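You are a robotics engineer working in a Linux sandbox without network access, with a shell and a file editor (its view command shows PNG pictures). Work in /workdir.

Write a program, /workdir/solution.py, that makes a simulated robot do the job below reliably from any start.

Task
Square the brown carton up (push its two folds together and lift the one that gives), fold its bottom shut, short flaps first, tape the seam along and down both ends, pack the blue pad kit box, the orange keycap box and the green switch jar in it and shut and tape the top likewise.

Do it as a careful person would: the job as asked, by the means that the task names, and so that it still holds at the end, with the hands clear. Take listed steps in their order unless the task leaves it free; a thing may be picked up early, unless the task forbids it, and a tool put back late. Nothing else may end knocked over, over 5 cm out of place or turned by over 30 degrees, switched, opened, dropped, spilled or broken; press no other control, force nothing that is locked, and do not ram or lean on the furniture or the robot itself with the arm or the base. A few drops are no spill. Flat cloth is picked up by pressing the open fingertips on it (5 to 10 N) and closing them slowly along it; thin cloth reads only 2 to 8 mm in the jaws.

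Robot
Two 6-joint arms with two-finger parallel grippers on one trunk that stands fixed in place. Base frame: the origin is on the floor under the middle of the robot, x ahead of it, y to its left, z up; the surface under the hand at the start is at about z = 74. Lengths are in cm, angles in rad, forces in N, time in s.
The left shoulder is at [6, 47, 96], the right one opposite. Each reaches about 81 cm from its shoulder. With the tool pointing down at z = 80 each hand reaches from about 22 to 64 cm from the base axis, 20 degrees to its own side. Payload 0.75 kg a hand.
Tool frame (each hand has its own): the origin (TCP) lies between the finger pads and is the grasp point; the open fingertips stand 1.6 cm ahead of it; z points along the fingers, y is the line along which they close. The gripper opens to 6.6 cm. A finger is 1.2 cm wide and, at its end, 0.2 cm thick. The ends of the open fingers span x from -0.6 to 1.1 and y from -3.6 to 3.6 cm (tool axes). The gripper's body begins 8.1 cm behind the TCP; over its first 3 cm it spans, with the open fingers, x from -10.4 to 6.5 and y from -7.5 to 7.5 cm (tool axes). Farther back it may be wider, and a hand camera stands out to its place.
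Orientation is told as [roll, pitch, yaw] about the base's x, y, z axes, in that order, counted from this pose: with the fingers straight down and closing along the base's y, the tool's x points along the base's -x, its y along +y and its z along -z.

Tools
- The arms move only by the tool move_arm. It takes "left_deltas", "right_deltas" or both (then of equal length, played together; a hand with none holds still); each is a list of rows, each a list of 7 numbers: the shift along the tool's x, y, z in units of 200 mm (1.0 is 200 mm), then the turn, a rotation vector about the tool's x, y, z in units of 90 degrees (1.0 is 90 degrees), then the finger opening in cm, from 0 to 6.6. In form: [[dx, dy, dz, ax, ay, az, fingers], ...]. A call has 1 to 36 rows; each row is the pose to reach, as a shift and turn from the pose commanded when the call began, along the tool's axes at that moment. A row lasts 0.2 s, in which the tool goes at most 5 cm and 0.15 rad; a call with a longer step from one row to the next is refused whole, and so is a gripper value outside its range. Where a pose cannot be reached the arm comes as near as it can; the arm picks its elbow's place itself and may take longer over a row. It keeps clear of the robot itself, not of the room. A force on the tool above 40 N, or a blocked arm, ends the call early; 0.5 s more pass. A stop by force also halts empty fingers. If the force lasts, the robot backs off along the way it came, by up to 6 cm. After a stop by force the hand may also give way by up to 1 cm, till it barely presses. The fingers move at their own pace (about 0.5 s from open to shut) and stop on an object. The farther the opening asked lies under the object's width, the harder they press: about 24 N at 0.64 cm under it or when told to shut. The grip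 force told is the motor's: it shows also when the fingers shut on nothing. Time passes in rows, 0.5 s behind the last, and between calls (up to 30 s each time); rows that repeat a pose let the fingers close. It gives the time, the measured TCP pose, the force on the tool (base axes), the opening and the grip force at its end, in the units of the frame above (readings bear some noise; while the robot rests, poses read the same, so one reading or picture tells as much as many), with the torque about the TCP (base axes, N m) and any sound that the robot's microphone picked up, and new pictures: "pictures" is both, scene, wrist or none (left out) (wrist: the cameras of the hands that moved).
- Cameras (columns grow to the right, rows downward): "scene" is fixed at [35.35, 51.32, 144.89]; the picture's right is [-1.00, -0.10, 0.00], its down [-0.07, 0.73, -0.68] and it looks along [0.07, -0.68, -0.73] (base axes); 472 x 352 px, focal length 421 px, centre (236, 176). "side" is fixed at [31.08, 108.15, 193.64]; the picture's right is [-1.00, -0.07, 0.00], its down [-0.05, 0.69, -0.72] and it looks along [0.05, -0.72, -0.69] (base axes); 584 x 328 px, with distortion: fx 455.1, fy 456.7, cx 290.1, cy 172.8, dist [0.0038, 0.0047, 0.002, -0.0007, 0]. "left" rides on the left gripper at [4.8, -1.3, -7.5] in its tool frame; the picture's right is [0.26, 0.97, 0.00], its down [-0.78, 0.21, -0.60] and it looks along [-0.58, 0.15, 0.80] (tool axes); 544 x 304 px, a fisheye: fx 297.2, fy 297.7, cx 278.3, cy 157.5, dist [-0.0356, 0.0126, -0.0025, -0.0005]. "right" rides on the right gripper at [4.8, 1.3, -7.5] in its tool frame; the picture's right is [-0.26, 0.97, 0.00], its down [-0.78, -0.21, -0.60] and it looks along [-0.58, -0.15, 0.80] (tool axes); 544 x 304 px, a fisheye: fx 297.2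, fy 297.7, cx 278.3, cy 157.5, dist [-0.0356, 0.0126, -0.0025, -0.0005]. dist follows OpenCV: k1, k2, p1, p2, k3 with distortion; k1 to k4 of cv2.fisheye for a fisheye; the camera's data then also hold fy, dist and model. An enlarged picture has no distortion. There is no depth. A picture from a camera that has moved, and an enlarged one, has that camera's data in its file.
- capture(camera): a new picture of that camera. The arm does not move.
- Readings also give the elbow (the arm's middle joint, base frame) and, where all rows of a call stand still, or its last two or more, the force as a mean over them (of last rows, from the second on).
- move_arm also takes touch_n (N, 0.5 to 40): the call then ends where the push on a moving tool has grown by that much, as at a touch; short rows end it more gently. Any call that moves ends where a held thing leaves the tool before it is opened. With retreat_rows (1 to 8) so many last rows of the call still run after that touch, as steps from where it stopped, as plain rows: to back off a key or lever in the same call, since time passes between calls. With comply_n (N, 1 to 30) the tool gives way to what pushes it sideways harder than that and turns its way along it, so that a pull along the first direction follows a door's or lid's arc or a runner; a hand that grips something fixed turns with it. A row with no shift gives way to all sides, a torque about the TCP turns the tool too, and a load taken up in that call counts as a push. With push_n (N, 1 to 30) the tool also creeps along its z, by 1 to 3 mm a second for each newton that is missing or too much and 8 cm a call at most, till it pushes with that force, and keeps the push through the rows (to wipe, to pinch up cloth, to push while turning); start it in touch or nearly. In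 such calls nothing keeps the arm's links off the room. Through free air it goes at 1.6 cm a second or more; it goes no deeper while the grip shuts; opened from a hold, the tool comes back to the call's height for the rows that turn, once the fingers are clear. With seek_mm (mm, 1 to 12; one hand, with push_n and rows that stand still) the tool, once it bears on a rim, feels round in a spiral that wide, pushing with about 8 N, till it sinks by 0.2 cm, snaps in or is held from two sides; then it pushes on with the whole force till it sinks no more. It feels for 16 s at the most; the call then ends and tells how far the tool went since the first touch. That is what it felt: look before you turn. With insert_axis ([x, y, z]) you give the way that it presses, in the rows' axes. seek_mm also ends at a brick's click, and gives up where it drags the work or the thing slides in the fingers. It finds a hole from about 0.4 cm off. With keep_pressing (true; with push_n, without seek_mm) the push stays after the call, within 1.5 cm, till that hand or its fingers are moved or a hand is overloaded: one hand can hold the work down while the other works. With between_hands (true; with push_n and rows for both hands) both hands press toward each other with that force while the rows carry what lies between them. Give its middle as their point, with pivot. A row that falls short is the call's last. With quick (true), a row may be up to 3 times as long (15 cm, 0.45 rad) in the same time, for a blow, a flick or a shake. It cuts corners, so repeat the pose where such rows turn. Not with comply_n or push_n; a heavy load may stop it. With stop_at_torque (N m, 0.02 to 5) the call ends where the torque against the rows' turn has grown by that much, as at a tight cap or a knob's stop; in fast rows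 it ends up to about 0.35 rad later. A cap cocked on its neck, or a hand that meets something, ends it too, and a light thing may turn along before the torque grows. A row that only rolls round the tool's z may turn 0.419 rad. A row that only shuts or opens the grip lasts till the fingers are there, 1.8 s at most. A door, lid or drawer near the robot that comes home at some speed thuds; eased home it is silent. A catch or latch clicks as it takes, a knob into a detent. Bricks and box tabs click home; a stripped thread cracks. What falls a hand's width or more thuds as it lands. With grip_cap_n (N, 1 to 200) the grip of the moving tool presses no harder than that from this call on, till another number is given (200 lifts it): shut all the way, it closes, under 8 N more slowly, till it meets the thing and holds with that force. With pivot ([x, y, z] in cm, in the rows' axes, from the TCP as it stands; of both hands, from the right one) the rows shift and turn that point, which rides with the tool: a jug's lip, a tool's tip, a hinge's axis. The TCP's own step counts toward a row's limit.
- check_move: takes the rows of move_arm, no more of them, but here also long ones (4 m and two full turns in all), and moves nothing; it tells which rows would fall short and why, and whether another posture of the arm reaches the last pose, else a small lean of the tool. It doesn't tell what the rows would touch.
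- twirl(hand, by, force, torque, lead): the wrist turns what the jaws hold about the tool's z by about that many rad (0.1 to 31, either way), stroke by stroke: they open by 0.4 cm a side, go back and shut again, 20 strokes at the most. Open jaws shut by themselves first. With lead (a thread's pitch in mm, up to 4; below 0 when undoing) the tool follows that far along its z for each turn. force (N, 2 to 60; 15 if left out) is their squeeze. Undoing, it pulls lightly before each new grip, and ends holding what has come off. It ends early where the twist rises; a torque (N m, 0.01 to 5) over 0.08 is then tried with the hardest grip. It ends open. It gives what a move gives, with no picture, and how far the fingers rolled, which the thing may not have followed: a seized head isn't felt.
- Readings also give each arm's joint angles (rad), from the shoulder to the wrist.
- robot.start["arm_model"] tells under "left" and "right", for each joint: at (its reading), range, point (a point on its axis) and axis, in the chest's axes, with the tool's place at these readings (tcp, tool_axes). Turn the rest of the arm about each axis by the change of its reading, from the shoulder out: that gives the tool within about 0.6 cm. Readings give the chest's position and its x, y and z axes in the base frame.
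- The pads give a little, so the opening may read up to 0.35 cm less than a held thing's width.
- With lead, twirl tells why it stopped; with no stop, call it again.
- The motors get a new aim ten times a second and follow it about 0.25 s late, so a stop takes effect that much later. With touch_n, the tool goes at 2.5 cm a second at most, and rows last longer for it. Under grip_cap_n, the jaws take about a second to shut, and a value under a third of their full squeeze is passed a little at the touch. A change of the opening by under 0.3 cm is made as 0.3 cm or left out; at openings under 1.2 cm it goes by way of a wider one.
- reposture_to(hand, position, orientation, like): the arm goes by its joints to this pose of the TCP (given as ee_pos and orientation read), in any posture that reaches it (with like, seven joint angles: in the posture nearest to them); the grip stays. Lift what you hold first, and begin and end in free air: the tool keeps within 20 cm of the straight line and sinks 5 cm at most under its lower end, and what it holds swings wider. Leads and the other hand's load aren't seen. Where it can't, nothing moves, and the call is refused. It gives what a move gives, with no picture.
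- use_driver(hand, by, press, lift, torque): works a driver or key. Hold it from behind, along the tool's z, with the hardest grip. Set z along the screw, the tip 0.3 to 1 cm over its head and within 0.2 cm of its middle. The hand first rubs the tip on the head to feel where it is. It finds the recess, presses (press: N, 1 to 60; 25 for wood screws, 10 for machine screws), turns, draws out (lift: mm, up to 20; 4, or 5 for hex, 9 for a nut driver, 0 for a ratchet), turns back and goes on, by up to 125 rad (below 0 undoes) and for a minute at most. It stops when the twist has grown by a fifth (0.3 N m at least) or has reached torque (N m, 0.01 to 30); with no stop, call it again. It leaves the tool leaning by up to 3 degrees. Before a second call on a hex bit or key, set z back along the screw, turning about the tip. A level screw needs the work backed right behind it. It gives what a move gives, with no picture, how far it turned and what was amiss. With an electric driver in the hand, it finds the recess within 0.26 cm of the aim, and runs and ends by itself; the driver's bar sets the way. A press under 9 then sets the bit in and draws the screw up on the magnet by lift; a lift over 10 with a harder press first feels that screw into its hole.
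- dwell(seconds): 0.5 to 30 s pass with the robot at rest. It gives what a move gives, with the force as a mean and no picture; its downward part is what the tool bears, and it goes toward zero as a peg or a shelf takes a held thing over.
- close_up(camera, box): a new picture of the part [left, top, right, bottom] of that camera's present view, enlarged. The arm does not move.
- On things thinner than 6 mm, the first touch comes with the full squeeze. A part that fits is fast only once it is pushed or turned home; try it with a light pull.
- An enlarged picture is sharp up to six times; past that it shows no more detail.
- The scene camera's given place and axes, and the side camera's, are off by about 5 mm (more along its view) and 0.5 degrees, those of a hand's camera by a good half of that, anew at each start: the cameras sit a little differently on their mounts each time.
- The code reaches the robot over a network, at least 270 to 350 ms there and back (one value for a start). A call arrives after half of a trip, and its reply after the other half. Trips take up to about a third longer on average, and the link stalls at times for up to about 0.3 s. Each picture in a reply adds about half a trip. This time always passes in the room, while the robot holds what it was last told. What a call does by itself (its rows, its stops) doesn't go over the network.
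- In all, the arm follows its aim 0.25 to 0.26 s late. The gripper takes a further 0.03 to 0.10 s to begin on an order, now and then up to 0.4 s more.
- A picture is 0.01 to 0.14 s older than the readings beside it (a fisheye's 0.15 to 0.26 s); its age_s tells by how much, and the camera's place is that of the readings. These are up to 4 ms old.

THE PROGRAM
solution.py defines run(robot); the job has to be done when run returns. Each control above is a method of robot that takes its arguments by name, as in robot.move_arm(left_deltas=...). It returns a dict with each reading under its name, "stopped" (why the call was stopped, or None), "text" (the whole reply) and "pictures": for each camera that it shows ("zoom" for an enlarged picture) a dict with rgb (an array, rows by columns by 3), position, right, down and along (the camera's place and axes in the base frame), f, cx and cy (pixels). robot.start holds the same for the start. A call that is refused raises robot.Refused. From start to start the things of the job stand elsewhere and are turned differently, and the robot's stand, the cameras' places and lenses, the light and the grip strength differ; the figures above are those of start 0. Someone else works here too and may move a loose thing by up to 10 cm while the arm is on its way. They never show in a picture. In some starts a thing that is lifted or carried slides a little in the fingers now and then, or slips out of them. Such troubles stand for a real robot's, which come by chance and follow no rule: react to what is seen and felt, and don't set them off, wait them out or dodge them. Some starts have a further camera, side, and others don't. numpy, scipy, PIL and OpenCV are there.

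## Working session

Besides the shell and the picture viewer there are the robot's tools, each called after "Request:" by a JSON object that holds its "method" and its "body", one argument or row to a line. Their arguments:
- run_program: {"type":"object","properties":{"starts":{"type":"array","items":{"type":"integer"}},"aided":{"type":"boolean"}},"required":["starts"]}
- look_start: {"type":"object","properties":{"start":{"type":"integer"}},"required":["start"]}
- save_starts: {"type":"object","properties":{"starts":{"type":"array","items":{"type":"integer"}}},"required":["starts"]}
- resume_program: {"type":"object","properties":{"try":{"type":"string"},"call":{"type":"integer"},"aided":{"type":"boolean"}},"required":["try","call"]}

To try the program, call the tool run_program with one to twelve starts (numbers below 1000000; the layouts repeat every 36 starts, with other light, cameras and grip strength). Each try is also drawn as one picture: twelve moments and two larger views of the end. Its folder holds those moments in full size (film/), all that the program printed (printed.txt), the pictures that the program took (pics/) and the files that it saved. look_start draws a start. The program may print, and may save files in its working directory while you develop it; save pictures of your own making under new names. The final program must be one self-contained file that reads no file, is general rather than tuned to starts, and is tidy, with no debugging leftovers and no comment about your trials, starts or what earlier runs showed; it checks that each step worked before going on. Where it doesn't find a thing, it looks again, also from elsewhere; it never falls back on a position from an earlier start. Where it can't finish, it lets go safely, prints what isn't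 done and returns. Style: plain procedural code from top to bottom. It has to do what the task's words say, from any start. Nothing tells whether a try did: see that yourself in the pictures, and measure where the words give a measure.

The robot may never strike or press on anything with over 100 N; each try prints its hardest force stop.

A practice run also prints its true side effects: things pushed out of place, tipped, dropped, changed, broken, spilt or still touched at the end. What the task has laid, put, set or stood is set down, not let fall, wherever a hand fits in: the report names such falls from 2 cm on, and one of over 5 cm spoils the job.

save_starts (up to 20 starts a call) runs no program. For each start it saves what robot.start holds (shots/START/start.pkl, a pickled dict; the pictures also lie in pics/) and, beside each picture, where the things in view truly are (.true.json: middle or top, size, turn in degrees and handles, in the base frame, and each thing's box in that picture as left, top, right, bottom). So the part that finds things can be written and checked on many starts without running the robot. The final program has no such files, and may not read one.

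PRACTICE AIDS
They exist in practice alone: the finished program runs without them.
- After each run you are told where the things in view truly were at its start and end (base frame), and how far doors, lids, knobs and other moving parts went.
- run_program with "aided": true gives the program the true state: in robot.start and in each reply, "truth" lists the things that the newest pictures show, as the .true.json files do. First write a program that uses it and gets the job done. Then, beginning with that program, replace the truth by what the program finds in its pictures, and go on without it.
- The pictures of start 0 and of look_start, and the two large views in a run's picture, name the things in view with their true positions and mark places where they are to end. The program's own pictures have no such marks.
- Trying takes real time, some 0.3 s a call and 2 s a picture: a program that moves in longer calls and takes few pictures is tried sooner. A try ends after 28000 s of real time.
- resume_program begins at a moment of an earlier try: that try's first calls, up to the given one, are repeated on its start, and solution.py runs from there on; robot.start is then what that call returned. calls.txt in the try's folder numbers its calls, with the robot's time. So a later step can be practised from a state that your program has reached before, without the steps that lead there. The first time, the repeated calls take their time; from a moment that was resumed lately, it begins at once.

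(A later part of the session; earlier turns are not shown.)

```bash
cd /workdir && ls -la . src && wc src/*.py && cat build.py && cat src/a_motion.py
```

```text
.:
total 244
drwxr-xr-x   9 agent agent  4096 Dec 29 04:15 .
drwxr-xr-x  22 root  root   4096 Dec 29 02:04 ..
drwxr-xr-x   2 agent agent  4096 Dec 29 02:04 __pycache__
-rw-r--r--   1 agent agent   183 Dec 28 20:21 build.py
-rw-r--r--   1 agent agent  1733 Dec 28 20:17 calib.py
-rw-r--r--   1 agent agent  1171 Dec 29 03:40 cstat.py
-rw-r--r--   1 agent agent  5460 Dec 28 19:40 dev.py
-rw-r--r--   1 agent agent   976 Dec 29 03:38 dm.py
-rw-r--r--   1 agent agent  2194 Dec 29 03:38 dry.py
-rwxr-xr-x   1 agent agent   328 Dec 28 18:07 last.sh
-rwxr-xr-x   1 agent agent   269 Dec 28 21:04 lg.sh
-rw-r--r--   1 agent agent  5964 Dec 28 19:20 lib.py
-rw-r--r--   1 agent agent   672 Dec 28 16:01 mont.py
drwxr-xr-x   2 agent agent  4096 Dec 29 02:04 pics
-rw-r--r--   1 agent agent   683 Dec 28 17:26 rect.py
drwxr-xr-x 101 agent agent  4096 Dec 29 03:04 runs
-rw-r--r--   1 agent agent  1620 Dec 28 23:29 scan.py
-rw-r--r--   1 agent agent  1932 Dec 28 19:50 search.py
-rw-r--r--   1 agent agent  1458 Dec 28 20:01 search2.py
-rw-r--r--   1 agent agent  1573 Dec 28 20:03 search3.py
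drwxr-xr-x  38 agent agent  4096 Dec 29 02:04 shots
-rw-r--r--   1 agent agent 55980 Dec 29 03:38 solution.py
drwxr-xr-x   2 agent agent  4096 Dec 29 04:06 src
drwxr-xr-x   3 agent agent  4096 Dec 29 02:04 start0
-rw-r--r--   1 agent agent   689 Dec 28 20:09 t1.py
-rw-r--r--   1 agent agent  1756 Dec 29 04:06 t10.py
-rw-r--r--   1 agent agent   865 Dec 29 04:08 t11.py
-rw-r--r--   1 agent agent   816 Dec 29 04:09 t12.py
-rw-r--r--   1 agent agent   634 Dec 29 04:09 t13.py
-rw-r--r--   1 agent agent   749 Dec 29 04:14 t14.py
-rw-r--r--   1 agent agent  1486 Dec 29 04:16 t15.py
-rw-r--r--   1 agent agent   690 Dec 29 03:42 t2.py
-rw-r--r--   1 agent agent   690 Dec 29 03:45 t3.py
-rw-r--r--   1 agent agent   978 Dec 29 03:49 t4.py
-rw-r--r--   1 agent agent  1184 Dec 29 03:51 t5.py
-rw-r--r--   1 agent agent   342 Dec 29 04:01 t6.py
-rw-r--r--   1 agent agent  1661 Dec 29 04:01 t7.py
-rw-r--r--   1 agent agent   555 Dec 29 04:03 t8.py
-rw-r--r--   1 agent agent  1234 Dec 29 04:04 t9.py
-rw-r--r--   1 agent agent   586 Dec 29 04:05 t9b.py
-rw-r--r--   1 agent agent  1295 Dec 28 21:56 topview.py
drwxr-xr-x   2 agent agent  4096 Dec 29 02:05 v
-rw-r--r--   1 agent agent  3001 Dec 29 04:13 vt.py

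src:
total 112
drwxr-xr-x 2 agent agent  4096 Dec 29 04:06 .
drwxr-xr-x 9 agent agent  4096 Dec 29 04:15 ..
-rw-r--r-- 1 agent agent 10242 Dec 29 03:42 a_motion.py
-rw-r--r-- 1 agent agent 12660 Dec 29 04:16 b_find.py
-rw-r--r-- 1 agent agent  5937 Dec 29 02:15 b_truth.py
-rw-r--r-- 1 agent agent 13945 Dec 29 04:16 b_vision.py
-rw-r--r-- 1 agent agent 35010 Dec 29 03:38 c_job.py
-rw-r--r-- 1 agent agent  1535 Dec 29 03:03 d_main.py
-rw-r--r-- 1 agent agent  3345 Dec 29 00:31 devhead.py
-rw-r--r-- 1 agent agent   763 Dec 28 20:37 t_probe.py
-rw-r--r-- 1 agent agent  1014 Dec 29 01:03 t_x.py
  281  1420 10242 src/a_motion.py
  231  1875 12660 src/b_find.py
  131   855  5937 src/b_truth.py
  242  1857 13945 src/b_vision.py
  735  5122 35010 src/c_job.py
   41   138  1535 src/d_main.py
   61   495  3345 src/devhead.py
   21   102   763 src/t_probe.py
   18   135  1014 src/t_x.py
 1761 11999 84451 total
import sys
parts=sys.argv[1:] or ['a_motion','devhead','b_truth','c_job','d_main']
open('/workdir/solution.py','w').write(''.join(open(f'/workdir/src/{p}.py').read() for p in parts))
import cv2
import numpy as np
from scipy.optimize import least_squares
from scipy.spatial import ConvexHull
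from scipy.spatial.transform import Rotation as Rot

TABLE = 74.0
OPEN = 6.6
HANDS = ('left', 'right')
SIDE = {'left': 1, 'right': -1}
UP = np.array([0.0, 0.0, 1.0])
DOWN_AXES = np.diag([-1.0, 1.0, -1.0])
LAG = np.array([0.0045, 0.007, 0.008, 0.003, 0.002, 0.002])
LOW = np.array([-3.05, -1.815, 0.035, -3.05, 0.0, -3.05])
HIGH = np.array([3.05, 1.22, 3.1, 3.05, 2.2, 3.05])
REACH = 58.5
HAND_HULL = np.array([(x, y, z) for x in (-6, -11.3) for y in (-2.2, 2.2) for z in (-9.5, -13.8)]
                     + [(x, y, z) for x in (-2, 2) for y in (-7.5, 7.5) for z in (-8.1, -11.3)]
                     + [(6.3, y, z) for y in (-2, 2) for z in (-7.3, -9.4)] + [(0, 0, 1.6)])
S = {}


class Failed(Exception):
    """A step that could not be done."""


# ---------------------------------------------------------------- geometry

def vec(*a):
    return np.array(a, float)


def unit(v):
    v = np.asarray(v, float)
    return v / np.linalg.norm(v)


def at(p, z):
    return vec(p[0], p[1], z)


def sin(deg):
    return np.sin(np.radians(deg))


def cos(deg):
    return np.cos(np.radians(deg))


def tan(deg):
    return np.tan(np.radians(deg))


def way(deg):
    return vec(cos(deg), sin(deg), 0)


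def heading(v):
    return np.degrees(np.arctan2(v[1], v[0]))


def wrap(deg, period=360):
    return (deg + period / 2) % period - period / 2


def turn(axis, deg):
    return Rot.from_rotvec(unit(axis) * np.radians(deg)).as_matrix()


def axes(z, x):
    z = unit(z)
    y = unit(np.cross(z, x))
    return np.column_stack([np.cross(y, z), y, z])


def tip(p, r, g=None, y=0.0):
    """The way point that puts the fingers' end, y across from their middle, at p."""
    return p - r @ vec(0.4, y, 1.6), r, g


def blend(a, b, t):
    return a[0] + t * (b[0] - a[0]), a[1] @ Rot.from_rotvec(t * Rot.from_matrix(a[1].T @ b[1]).as_rotvec()).as_matrix()


def gap(a, b):
    return np.linalg.norm(a[0] - b[0]), Rot.from_matrix(a[1].T @ b[1]).magnitude()


# ---------------------------------------------------------------- arms

def shoulder(hand):
    return vec(6, 47 * SIDE[hand], 96)


def forward(hand, q):
    """The tool's pose at these angles of waist, shoulder, elbow, forearm, wrist and tool."""
    base = Rot.from_euler('Z', -SIDE[hand] * q[0])
    fore = base * Rot.from_euler('Y', q[1] + q[2] - np.pi / 2)
    m = (fore * Rot.from_euler('XYX', [-SIDE[hand] * q[3], q[4], -SIDE[hand] * q[5]])).as_matrix()
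    upper = (base * Rot.from_euler('Y', q[1] + 0.196)).apply(vec(0, 0, 30.58))
    return shoulder(hand) + upper + fore.apply(vec(30, 0, 0)) + 20 * m[:, 0], np.column_stack([-m[:, 2], m[:, 1], m[:, 0]])


def stretch(hand, p, r):
    return np.linalg.norm(p - 20 * r[:, 2] - shoulder(hand))


def joints(hand, p, r):
    w = p - 20 * r[:, 2] - shoulder(hand)
    az = np.arctan2(w[1], w[0])
    a, b = 30.58, 30.0
    d = min(np.linalg.norm(w), a + b - 1e-3)
    lean = np.pi / 2 - np.arcsin(unit(w)[2]) - np.arccos((a * a + d * d - b * b) / (2 * a * d))
    bend = np.pi - np.arccos((a * a + b * b - d * d) / (2 * a * b))
    fore = Rot.from_euler('ZY', [az, lean + bend - np.pi / 2]).as_matrix()
    q = Rot.from_matrix(fore.T @ np.column_stack([r[:, 2], r[:, 1], -r[:, 0]])).as_euler('XYX')
    return vec(-SIDE[hand] * az, lean - 0.196, bend + 0.196, -SIDE[hand] * q[0], q[1], -SIDE[hand] * q[2])


def reachable(hand, p, r, margin=0.1):
    q, hull = joints(hand, p, r), p + HAND_HULL @ r.T
    off_platform = np.all((hull[:, 0] > 21) | (hull[:, 2] > 85))
    return bool(stretch(hand, p, r) <= REACH and off_platform and np.all((q > LOW + margin) & (q < HIGH - margin)))


def within_reach(hand, p, r):
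    """The pose, leant toward the arm's shoulder as far as it has to be."""
    axis = np.cross(UP, shoulder(hand) - p)
    return next((p, turn(axis, lean) @ r) for lean in range(0, 41, 2) if stretch(hand, p, turn(axis, lean) @ r) < REACH or lean == 40)


def pose(hand):
    return reading(S['reply'], hand)


def reading(reply, hand):
    return vec(*reply[hand + '_ee_pos']), Rot.from_euler('xyz', reply[hand + '_orientation']).as_matrix() @ DOWN_AXES


def opening(hand):
    return S['reply'][hand + '_opening']


def lead(hand, p, r):
    """The command that brings the soft arm to this pose: each joint is led by the lag of its friction."""
    q = joints(hand, p, r)
    S['sense'][hand] = np.clip(S['sense'][hand] + (q - joints(hand, *S['aim'][hand])) / 0.003, -1, 1)
    S['aim'][hand] = (p, r)
    a, b = forward(hand, q), forward(hand, q + LAG * S['sense'][hand] + S['bias'][hand])
    S['cmd'][hand] = (p + b[0] - a[0], b[1] @ a[1].T @ r)
    return S['cmd'][hand]


def move(left=None, right=None, step=3.0, spin=0.11, **options):
    """Plays way points (position, axes, opening; None keeps a value) in step; tells why it stopped, if it did."""
    paths = {h: p if isinstance(p, list) else [p] for h, p in zip(HANDS, (left, right)) if p is not None}
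    rows = {h: [] for h in paths}
    last = {h: (*S['aim'][h], S['grip'][h]) for h in paths}
    for i in range(max(map(len, paths.values()))):
        goal = {}
        for h, path in paths.items():
            point = (*path[min(i, len(path) - 1)], None)
            goal[h] = tuple(last[h][k] if point[k] is None else point[k] for k in range(3))
        gaps = np.max([gap(last[h], goal[h]) for h in paths], axis=0)
        n = int(max(1, np.ceil(gaps[0] / step - 1e-6), np.ceil(gaps[1] / spin - 1e-6)))
        for h in paths:
            rows[h] += [(*blend(last[h], goal[h], k / n), goal[h][2]) for k in range(1, n + 1)]
        last = goal
    for i in range(0, max(map(len, rows.values())), 36):
        deltas = {h + '_deltas': [] for h in paths}
        for h in paths:
            p0, r0 = S['cmd'][h]
            for p, r, S['grip'][h] in rows[h][i:i + 36]:
                p, r = lead(h, p, r)
                row = np.r_[r0.T @ (p - p0) / 20, Rot.from_matrix(r0.T @ r).as_rotvec() / (np.pi / 2), S['grip'][h]]
                deltas[h + '_deltas'].append(row.tolist())
        reply = S['reply'] = S['robot'].move_arm(**deltas, **options)
        if reply['stopped'] or 'out of reach' in reply['text']:
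            for h in paths:
                S['aim'][h], S['sense'][h] = pose(h), np.zeros(6)
                lead(h, *pose(h))
            return reply['stopped'] or 'out of reach'
    return None


def shifted(hand, by, g=None):
    p, r = S['aim'][hand]
    return p + by, r, g


def fingers(g, hands, **options):
    move(**{h: [(None, None, g)] * 2 for h in hands}, **options)


def wait(seconds):
    while seconds > 0:
        S['reply'] = S['robot'].dwell(seconds=float(np.clip(seconds, 0.5, 30)))
        seconds -= 30


def swing(hand, p, r, g=None):
    """A path through free air on which the joints turn evenly."""
    a, b = joints(hand, *S['aim'][hand]), joints(hand, p, r)
    return [(*forward(hand, a + t * (b - a)), g) for t in np.linspace(0, 1, 7)[1:]]


def travel(**goals):
    return move(**{h: swing(h, *goal) for h, goal in goals.items()}, step=3.8)


def reposture(hand, p, r):
    """Goes by the joints; afterwards the commanded pose is known exactly."""
    S['aim'][hand], S['sense'][hand] = (p, r), np.zeros(6)
    p, r = lead(hand, p, r)
    try:
        S['reply'] = S['robot'].reposture_to(hand=hand, position=p.tolist(), like=np.insert(joints(hand, p, r), 2, 0).tolist(),
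                                             orientation=Rot.from_matrix(r @ DOWN_AXES).as_euler('xyz').tolist())
    except S['robot'].Refused:
        S['aim'][hand] = pose(hand)
        lead(hand, *pose(hand))


def settle(hands=HANDS):
    """In free air: trims each arm's sag until it rests where it is aimed."""
    for _ in range(3):
        off = [h for h in hands if gap(pose(h), S['aim'][h])[0] > 0.15]
        if not off:
            return
        for h in off:
            miss = np.clip(joints(h, *S['aim'][h]) - joints(h, *pose(h)), -0.015, 0.015) * vec(1, 1, 1, 0, 1, 0)
            back = miss * S['sense'][h] < 0
            S['bias'][h] = np.clip(S['bias'][h] + np.where(back, 0.5, 0.9) * miss, -0.04, 0.04)
            S['sense'][h] = np.where(back & (abs(miss) > 0.002), np.sign(miss), S['sense'][h])
        move(**{h: (None, None) for h in off})


def held_up(hand):
    """How far the hand is kept above its aim."""
    return pose(hand)[0][2] - S['aim'][hand][0][2]


def bear_down(hands, press, most=3.5):
    """Lowers the hands in small steps until they no longer follow and are kept up by press; tells whether they are."""
    lag = dict.fromkeys(hands, 0.5)
    for _ in range(int(most / 0.25)):
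        before = {h: pose(h)[0][2] for h in hands if held_up(h) - lag[h] < press}
        if not before or move(**{h: shifted(h, -0.25 * UP) for h in before}):
            return True
        lag.update({h: held_up(h) for h in before if before[h] - pose(h)[0][2] > 0.13})
    return False


def go_clear(**goals):
    """Lifts the hands above everything on the table and takes them, open, to these poses."""
    low = {h: within_reach(h, at(S['aim'][h][0], 104), S['aim'][h][1]) for h in goals if S['aim'][h][0][2] < 103}
    if low:
        move(**low)
    travel(**{h: (*goal, OPEN) for h, goal in goals.items()})
    for h in goals:
        reposture(h, *goals[h])


def rest(*hands):
    go_clear(**{h: (vec(27, 30 * SIDE[h] - 3, 108), axes(-UP, way(150 * SIDE[h]))) for h in hands})


def look_pose(hand, eye, target):
    """The pose that has the hand's camera at eye, with the target between its open fingers."""
    place, lens = S['mount'][hand]
    r = axes(target - eye, -UP) @ axes(lens[:, 2] - 0.14 * lens[:, 1], vec(1, 0, 0)).T
    return eye - r @ place, r


def begin(robot):
    S.update(robot=robot, reply=robot.start, white={}, cmd={}, aim={}, grip={}, sense={}, bias=dict.fromkeys(HANDS, vec(0, -0.002, -0.006, 0, 0, 0)), mount={})
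    for h in HANDS:
        (p, r), picture = pose(h), robot.start['pictures'][h]
        S['mount'][h] = (r.T @ (picture['position'] - p), r.T @ np.column_stack([picture[k] for k in ('right', 'down', 'along')]))
    for h in HANDS:
        S['grip'][h] = float(np.clip(opening(h), 0, OPEN))
        reposture(h, pose(h)[0], DOWN_AXES)
```

```bash
cd /workdir && cat src/devhead.py src/b_truth.py src/d_main.py
```

```text
import os, glob, pickle
from PIL import Image
np.set_printoptions(precision=1, suppress=True, linewidth=200)
DEV = {'n': 0, 'log': None, 'cam': {}, 'warn': set()}
def log(*a):
    if DEV['log'] is None: DEV['log'] = open('log.txt', 'w')
    print(*a, file=DEV['log'], flush=True)
def save(pic, name):
    DEV['n'] += 1
    Image.fromarray(pic['rgb']).save(f"s{DEV['n']:02d}_{str(name).replace(' ','_')}.png")
def zoom(name, p, half=25, cam='side'):
    rb = S['robot']
    if not S.get('side', 1): cam = 'scene'
    if cam not in DEV['cam']: DEV['cam'][cam] = rb.capture(camera=cam)['pictures'][cam]
    c = DEV['cam'][cam]; d = np.asarray(p, float) - c['position']; z = d @ c['along']
    u = np.array([c['cx'] + c['f'] * (d @ c['right']) / z, c['cy'] + c['f'] * (d @ c['down']) / z]); H, W = c['rgb'].shape[:2]
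    h = min(half * c['f'] / z, H / 2); w = h * W / H
    u[0] = np.clip(u[0], w, W - w); u[1] = np.clip(u[1], h, H - h)
    save(rb.close_up(camera=cam, box=[int(u[0] - w), int(u[1] - h), int(u[0] + w), int(u[1] + h)])['pictures']['zoom'], name)
def shot(name, cam):
    r = S['robot'].capture(camera=cam); save(r['pictures'][cam], name); return r
def st(name='', hands=HANDS):
    r = S['reply']
    for h in hands:
        p, R = pose(h)
        log(f"  {name} {h[0]} p={p} err={p - S['aim'][h][0]} F={np.round(r[h + '_ft_force'])} o={r[h + '_opening']} g={r[h + '_grasp_force']}")
class Spy:
    def __init__(s, rb): s.rb = rb; s.start = rb.start; s.Refused = rb.Refused; s.n = 0
    def __getattr__(s, name):
        f = getattr(s.rb, name)
        def g(**k):
            s.n += 1
            r = f(**k)
            for l in (r.get('text') or '').split('\n'):
                if 'out of reach' in l or 'heard' in l or 'left the' in l: log('  TEXT', s.n, l[:160])
            if r.get('stopped'): log('  STOPPED', s.n, r['stopped'][:110])
            return r
        return g
def mark(name):
    os.makedirs('state', exist_ok=True)
    pickle.dump({k: v for k, v in S.items() if k != 'robot'} | {'reply': {a: b for a, b in S['reply'].items() if a != 'pictures'}}, open(f"state/{S['robot'].n}.pkl", 'wb'))
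    log(f"== {name} call {S['robot'].n} t={S['reply']['clock']:.0f}")
def start(robot, run=None, call=0):
    rb = Spy(robot)
    if run is None: begin(rb); S['side'] = 'side' in rb.start['pictures']
    else:
        S.update(pickle.load(open(glob.glob(f'/workdir/runs/{run}*/state/{call}.pkl')[0], 'rb'))); S['robot'] = rb; rb.n = call
    return rb
HULL = np.array([(x, y, z) for x in (-6, -11.3) for y in (-2.2, 2.2) for z in (-9.5, -13.8)] + [(x, y, z) for x in (-2, 2) for y in (-7.5, 7.5) for z in (-8.1, -11.3)]
    + [(6.3, y, z) for y in (-2, 2) for z in (-7.3, -9.4)] + [(0, 0, 1.6)] + [(x, y, z) for x in (-2.3, 2.3) for y in (-2.3, 2.3) for z in (-15, -22)])
def platform(h, p, r):
    P = p + HULL @ r.T
    return np.maximum(P[:, 0] - 20.5, P[:, 2] - 84).min()
_lead = lead
def lead(h, p, r):
    q, d = joints(h, p, r), stretch(h, p, r)
    bad = [i for i in range(6) if q[i] < LOW[i] + .05 or q[i] > HIGH[i] - .05] + (['far'] if d > 59.3 else [])
    bad += ['body'] if platform(h, p, r) < 0 else []
    key = (h, tuple(bad), S['robot'].n)
    if bad and key not in DEV['warn']: DEV['warn'].add(key); log('  LIMIT', S['robot'].n, h, bad, p, np.round(q, 2).tolist(), round(d, 1))
    return _lead(h, p, r)


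# ---------------------------------------------------------------- truth stubs (dev)
def things(cams=('side', 'scene')):
    T = {}
    for cam in cams:
        if cam == 'side' and not S.get('side', 1): continue
        try:
            r = S['robot'].capture(camera=cam)
        except Exception:
            continue
        T.update({t['name']: t for t in r.get('truth') or []})
    S.setdefault('T', {}).update(T)
    return T


def box_truth(T):
    g = lambda n: T.get('brown carton ' + n)
    us = [s * vec(*g(n)['axis']) for n, s in (('front bottom flap', -1), ('front top flap', 1), ('back bottom flap', 1), ('back top flap', -1)) if g(n)]
    ws = [-vec(*g(n)['axis']) for n in ('left wall', 'back wall', 'right wall') if g(n)]
    u = unit(np.sum(us, 0)); w = unit(ws[0]); n = np.cross(u, w); th = shear(T)
    side = 15 * cos(th) * u + 15 * sin(th) * n
    if 'brown carton' in T: c = vec(*T['brown carton']['centre']) + 0.175 * n + side / 2
    elif g('back wall'): c = vec(*g('back wall')['centre']) - 0.175 * n - side / 2
    elif g('left wall'): c = vec(*g('left wall')['centre']) + 11.175 * u
    else: c = vec(*g('right wall')['centre']) - 11.175 * u
    return c, u, n, w


def shear(T):
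    for k, f in (('left wall', 0), ('right wall', 0), ('back wall', 180)):
        if 'brown carton ' + k in T: return abs(f - T['brown carton ' + k]['now'])


def note(name, pic=None, half=22):
    T = things(); s = f"{name}: t={S['reply']['clock']:.0f} "
    try:
        c, u, n, w = box_truth(T); s += f"c={c} az={heading(u):.0f} w={w} "
    except Exception: c = vec(36, -5, 85)
    for k, t in sorted(T.items()):
        if 'now' in t and ('flap' in k and abs(t['now']) > 2 or 'left wall' in k):
            x = k.split()[2:]; s += f"{x[0][:2]}{x[1][0].upper()}={t['now']:.0f} "
    log(s)
    if pic: zoom(name, c + 3 * UP if pic is True else pic, half, 'side')


def find_flat(c):
    return find_tube(c)[:2]


def find_tube(c):
    dump('tube', look_at(c + vec(0, -5, 0), 3))
    for cams in (('side', 'scene'), ('side', 'scene', 'left', 'right')):
        try:
            T = things(cams); c, u, n, w = box_truth(T); th = shear(T)
            return at(c, TABLE) - 7.5 * cos(th) * u, unit(at(u, 0)), th
        except Exception as e: log('truth?', e)


def snap(*cams):
    return {cam: S['robot'].capture(camera=cam)['pictures'][cam] for cam in cams}


def dump(name, pics):
    T = things(('side', 'scene') + tuple(k for k in pics if k != 'scene'))
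    os.makedirs('data', exist_ok=True); DEV['d'] = DEV.get('d', 0) + 1
    pickle.dump(dict(name=name, pics=pics, truth=T, pose={h: pose(h) for h in HANDS}, aim=dict(S['aim']), gun=S.get('gun'), edge=S.get('edge'), call=S['robot'].n,
                     opening={h: opening(h) for h in HANDS}, mount=S['mount']), open(f"data/{DEV['d']:02d}_{name}.pkl", 'wb'))


def find_standing(c, near, top, name):
    dump(name + ('_bottom' if top > 88 else '_top'), look_at(c, top - TABLE - 5))
    T = things(('side', 'scene', 'left', 'right')); c, u, n, w = box_truth(T)
    f = way(heading(near) + wrap(heading(u) - heading(near), 180))
    need(abs(w[2]) > 0.98 and (w[2] < 0) == (top > 88), 'not standing')
    return at(c, TABLE), f, flap_truth(T, f)


def flap_truth(T, f):
    c, u, n, w = box_truth(T); end = 'bottom' if w[2] < 0 else 'top'; s = np.sign(u @ f); t = np.sign(n @ np.cross(UP, f))
    names = ['left', 'right'][::int(s)] + ['back', 'front'][::int(t)]
    return np.array([(T.get(k) or S['T'].get(k) or {'now': 0})['now'] for k in (f'brown carton {x} {end} flap' for x in names)], float)


def find_item(name, pics, tag):
    dump(tag, pics)
    t = S['T'][name]
    S['items'][name] = at(t['centre'], TABLE), way(t['yaw'])
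    return S['items'][name]


def look_for_item(name):
    p = S['items'][name][0]
    go_clear(left=look_pose('left', vec(max(p[0] - 16, 18), max(p[1], 10) + 8, TABLE + 36), p))
    find_item(name, snap('left', 'scene'), 'look_' + name.split()[0])


def find_gun():
    t = things(('right', 'side', 'scene')).get('red tape gun') or S['T'].get('red tape gun')
    for p in ((30, -42, 108), (28, -55, 108), (36, -50, 108), (42, -45, 108)):
        if t is None:
            travel(right=(vec(*p), DOWN_AXES, OPEN))
            t = things(('right',)).get('red tape gun')
    t = t or S['T']['red tape gun']
    return at(t['centre'], TABLE), way(t['yaw'])


def need(ok, what):
    if not ok:
        raise Failed(what)


def flaps(*names):
    T = things(); end = 'bottom' if box_truth(T)[3][2] < 0 else 'top'
    return [T[k]['now'] for k in (f'brown carton {n} {end} flap' for n in names) if k in T] or [90]


def flap_note(step, place):
    """Where the outer fingertips are on the real carton: inward of the hinge, along the hinge, above it."""
    c0, f0, top, long = place
    T = things(); c, u, n, w = box_truth(T); f = way(heading(f0) + wrap(heading(u) - heading(f0), 180)); l = np.cross(UP, f)
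    end = 'bottom' if w[2] < 0 else 'top'
    s = f"   {[round(v[0]) for v in step.values()]} dc=({(c - c0) @ f0:.1f},{(c - c0) @ np.cross(UP, f0):.1f}) daz={heading(f) - heading(f0):.0f} sh={shear(T):.0f}" + (f' tip={np.degrees(np.arccos(abs(w[2]))):.0f}' if abs(w[2]) < .999 else '')
    for h in step:
        inward = -SIDE[h] * l if long else SIDE[h] * f
        k = min((k for k in T if k.endswith(end + ' flap') and (k.split()[2] in ('front', 'back')) == long), key=lambda k: (vec(*T[k]['centre']) - c) @ inward, default=None)
        p, r = pose(h); e = p - S['aim'][h][0]
        q = p + r @ vec(0.4, -np.sign(r[:, 1] @ inward) * opening(h) / 2, 1.6) - (at(c, top - BOARD * (1 if long else 2)) - (WIDTH if long else LENGTH) / 2 * inward)
        x, z = q @ inward, q[2]
        s += f" | {h[0]} {T[k]['now'] if k else 999:.0f} tip r={np.hypot(x, z):.1f} a={np.degrees(np.arctan2(x, z)):.0f} s={q @ np.cross(UP, inward):.1f} e=({e @ inward:.1f},{e @ np.cross(UP, inward):.1f},{e[2]:.1f}) o={opening(h):.1f}"
    log(s)


def run(robot):
    robot = start(robot)
    try:
        job()
    except Exception as e:
        import traceback
        log('FAILED', e if isinstance(e, Failed) else traceback.format_exc()[-700:])


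EDGES = [23,28,18,18,28,18,28,18,18,23,23,19,23,23,28,23,23,23,28,33,19,18,23,26,18,28,18,23,23,18,28,18,18,18,23,23]


def job():
    S['edge'] = S.get('edge') or EDGES[int(os.getcwd().split('start')[-1]) % 36]
    c, u = find_flat(vec(41, -9, TABLE))
    go_clear(left=look_pose('left', vec(21, 27, 120), vec(42, 10, TABLE)), right=look_pose('right', vec(24, -40, 118), vec(46, -46, TABLE)))
    dump('survey1', snap('left', 'right', 'scene'))
    go_clear(left=look_pose('left', vec(24, 36, 120), vec(44, 28, TABLE)), right=look_pose('right', vec(22, -18, 118), vec(33, -18, TABLE)))
    dump('survey2', snap('left', 'right', 'scene'))
    gun, nose = find_gun()
    S['items'] = {n: (at(S['T'][n]['centre'], TABLE), way(S['T'][n]['yaw'])) for n in ITEMS}
    goal = squaring_place(gun, nose)
    rest('right')
    clear_room(work_room(c, u, goal), outline(c, u, -11, 26, -13, 13))
    mark('cleared')
    c, u, angle = square(c, u, goal)
    rest('left')
    stand_up(c, u, angle)
    note('standing'); mark('standing')
    flip(*close_end('bottom', *stand_ready('bottom')))
    note('flipped'); mark('flipped')
    place = stand_ready('top')
    spread_longs(*place)
    mark('spread')
    for name in ITEMS:
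        pack(name, place)
    note('packed', True, 14); mark('packed')
    close_end('top', *place)
    log('DONE')
```

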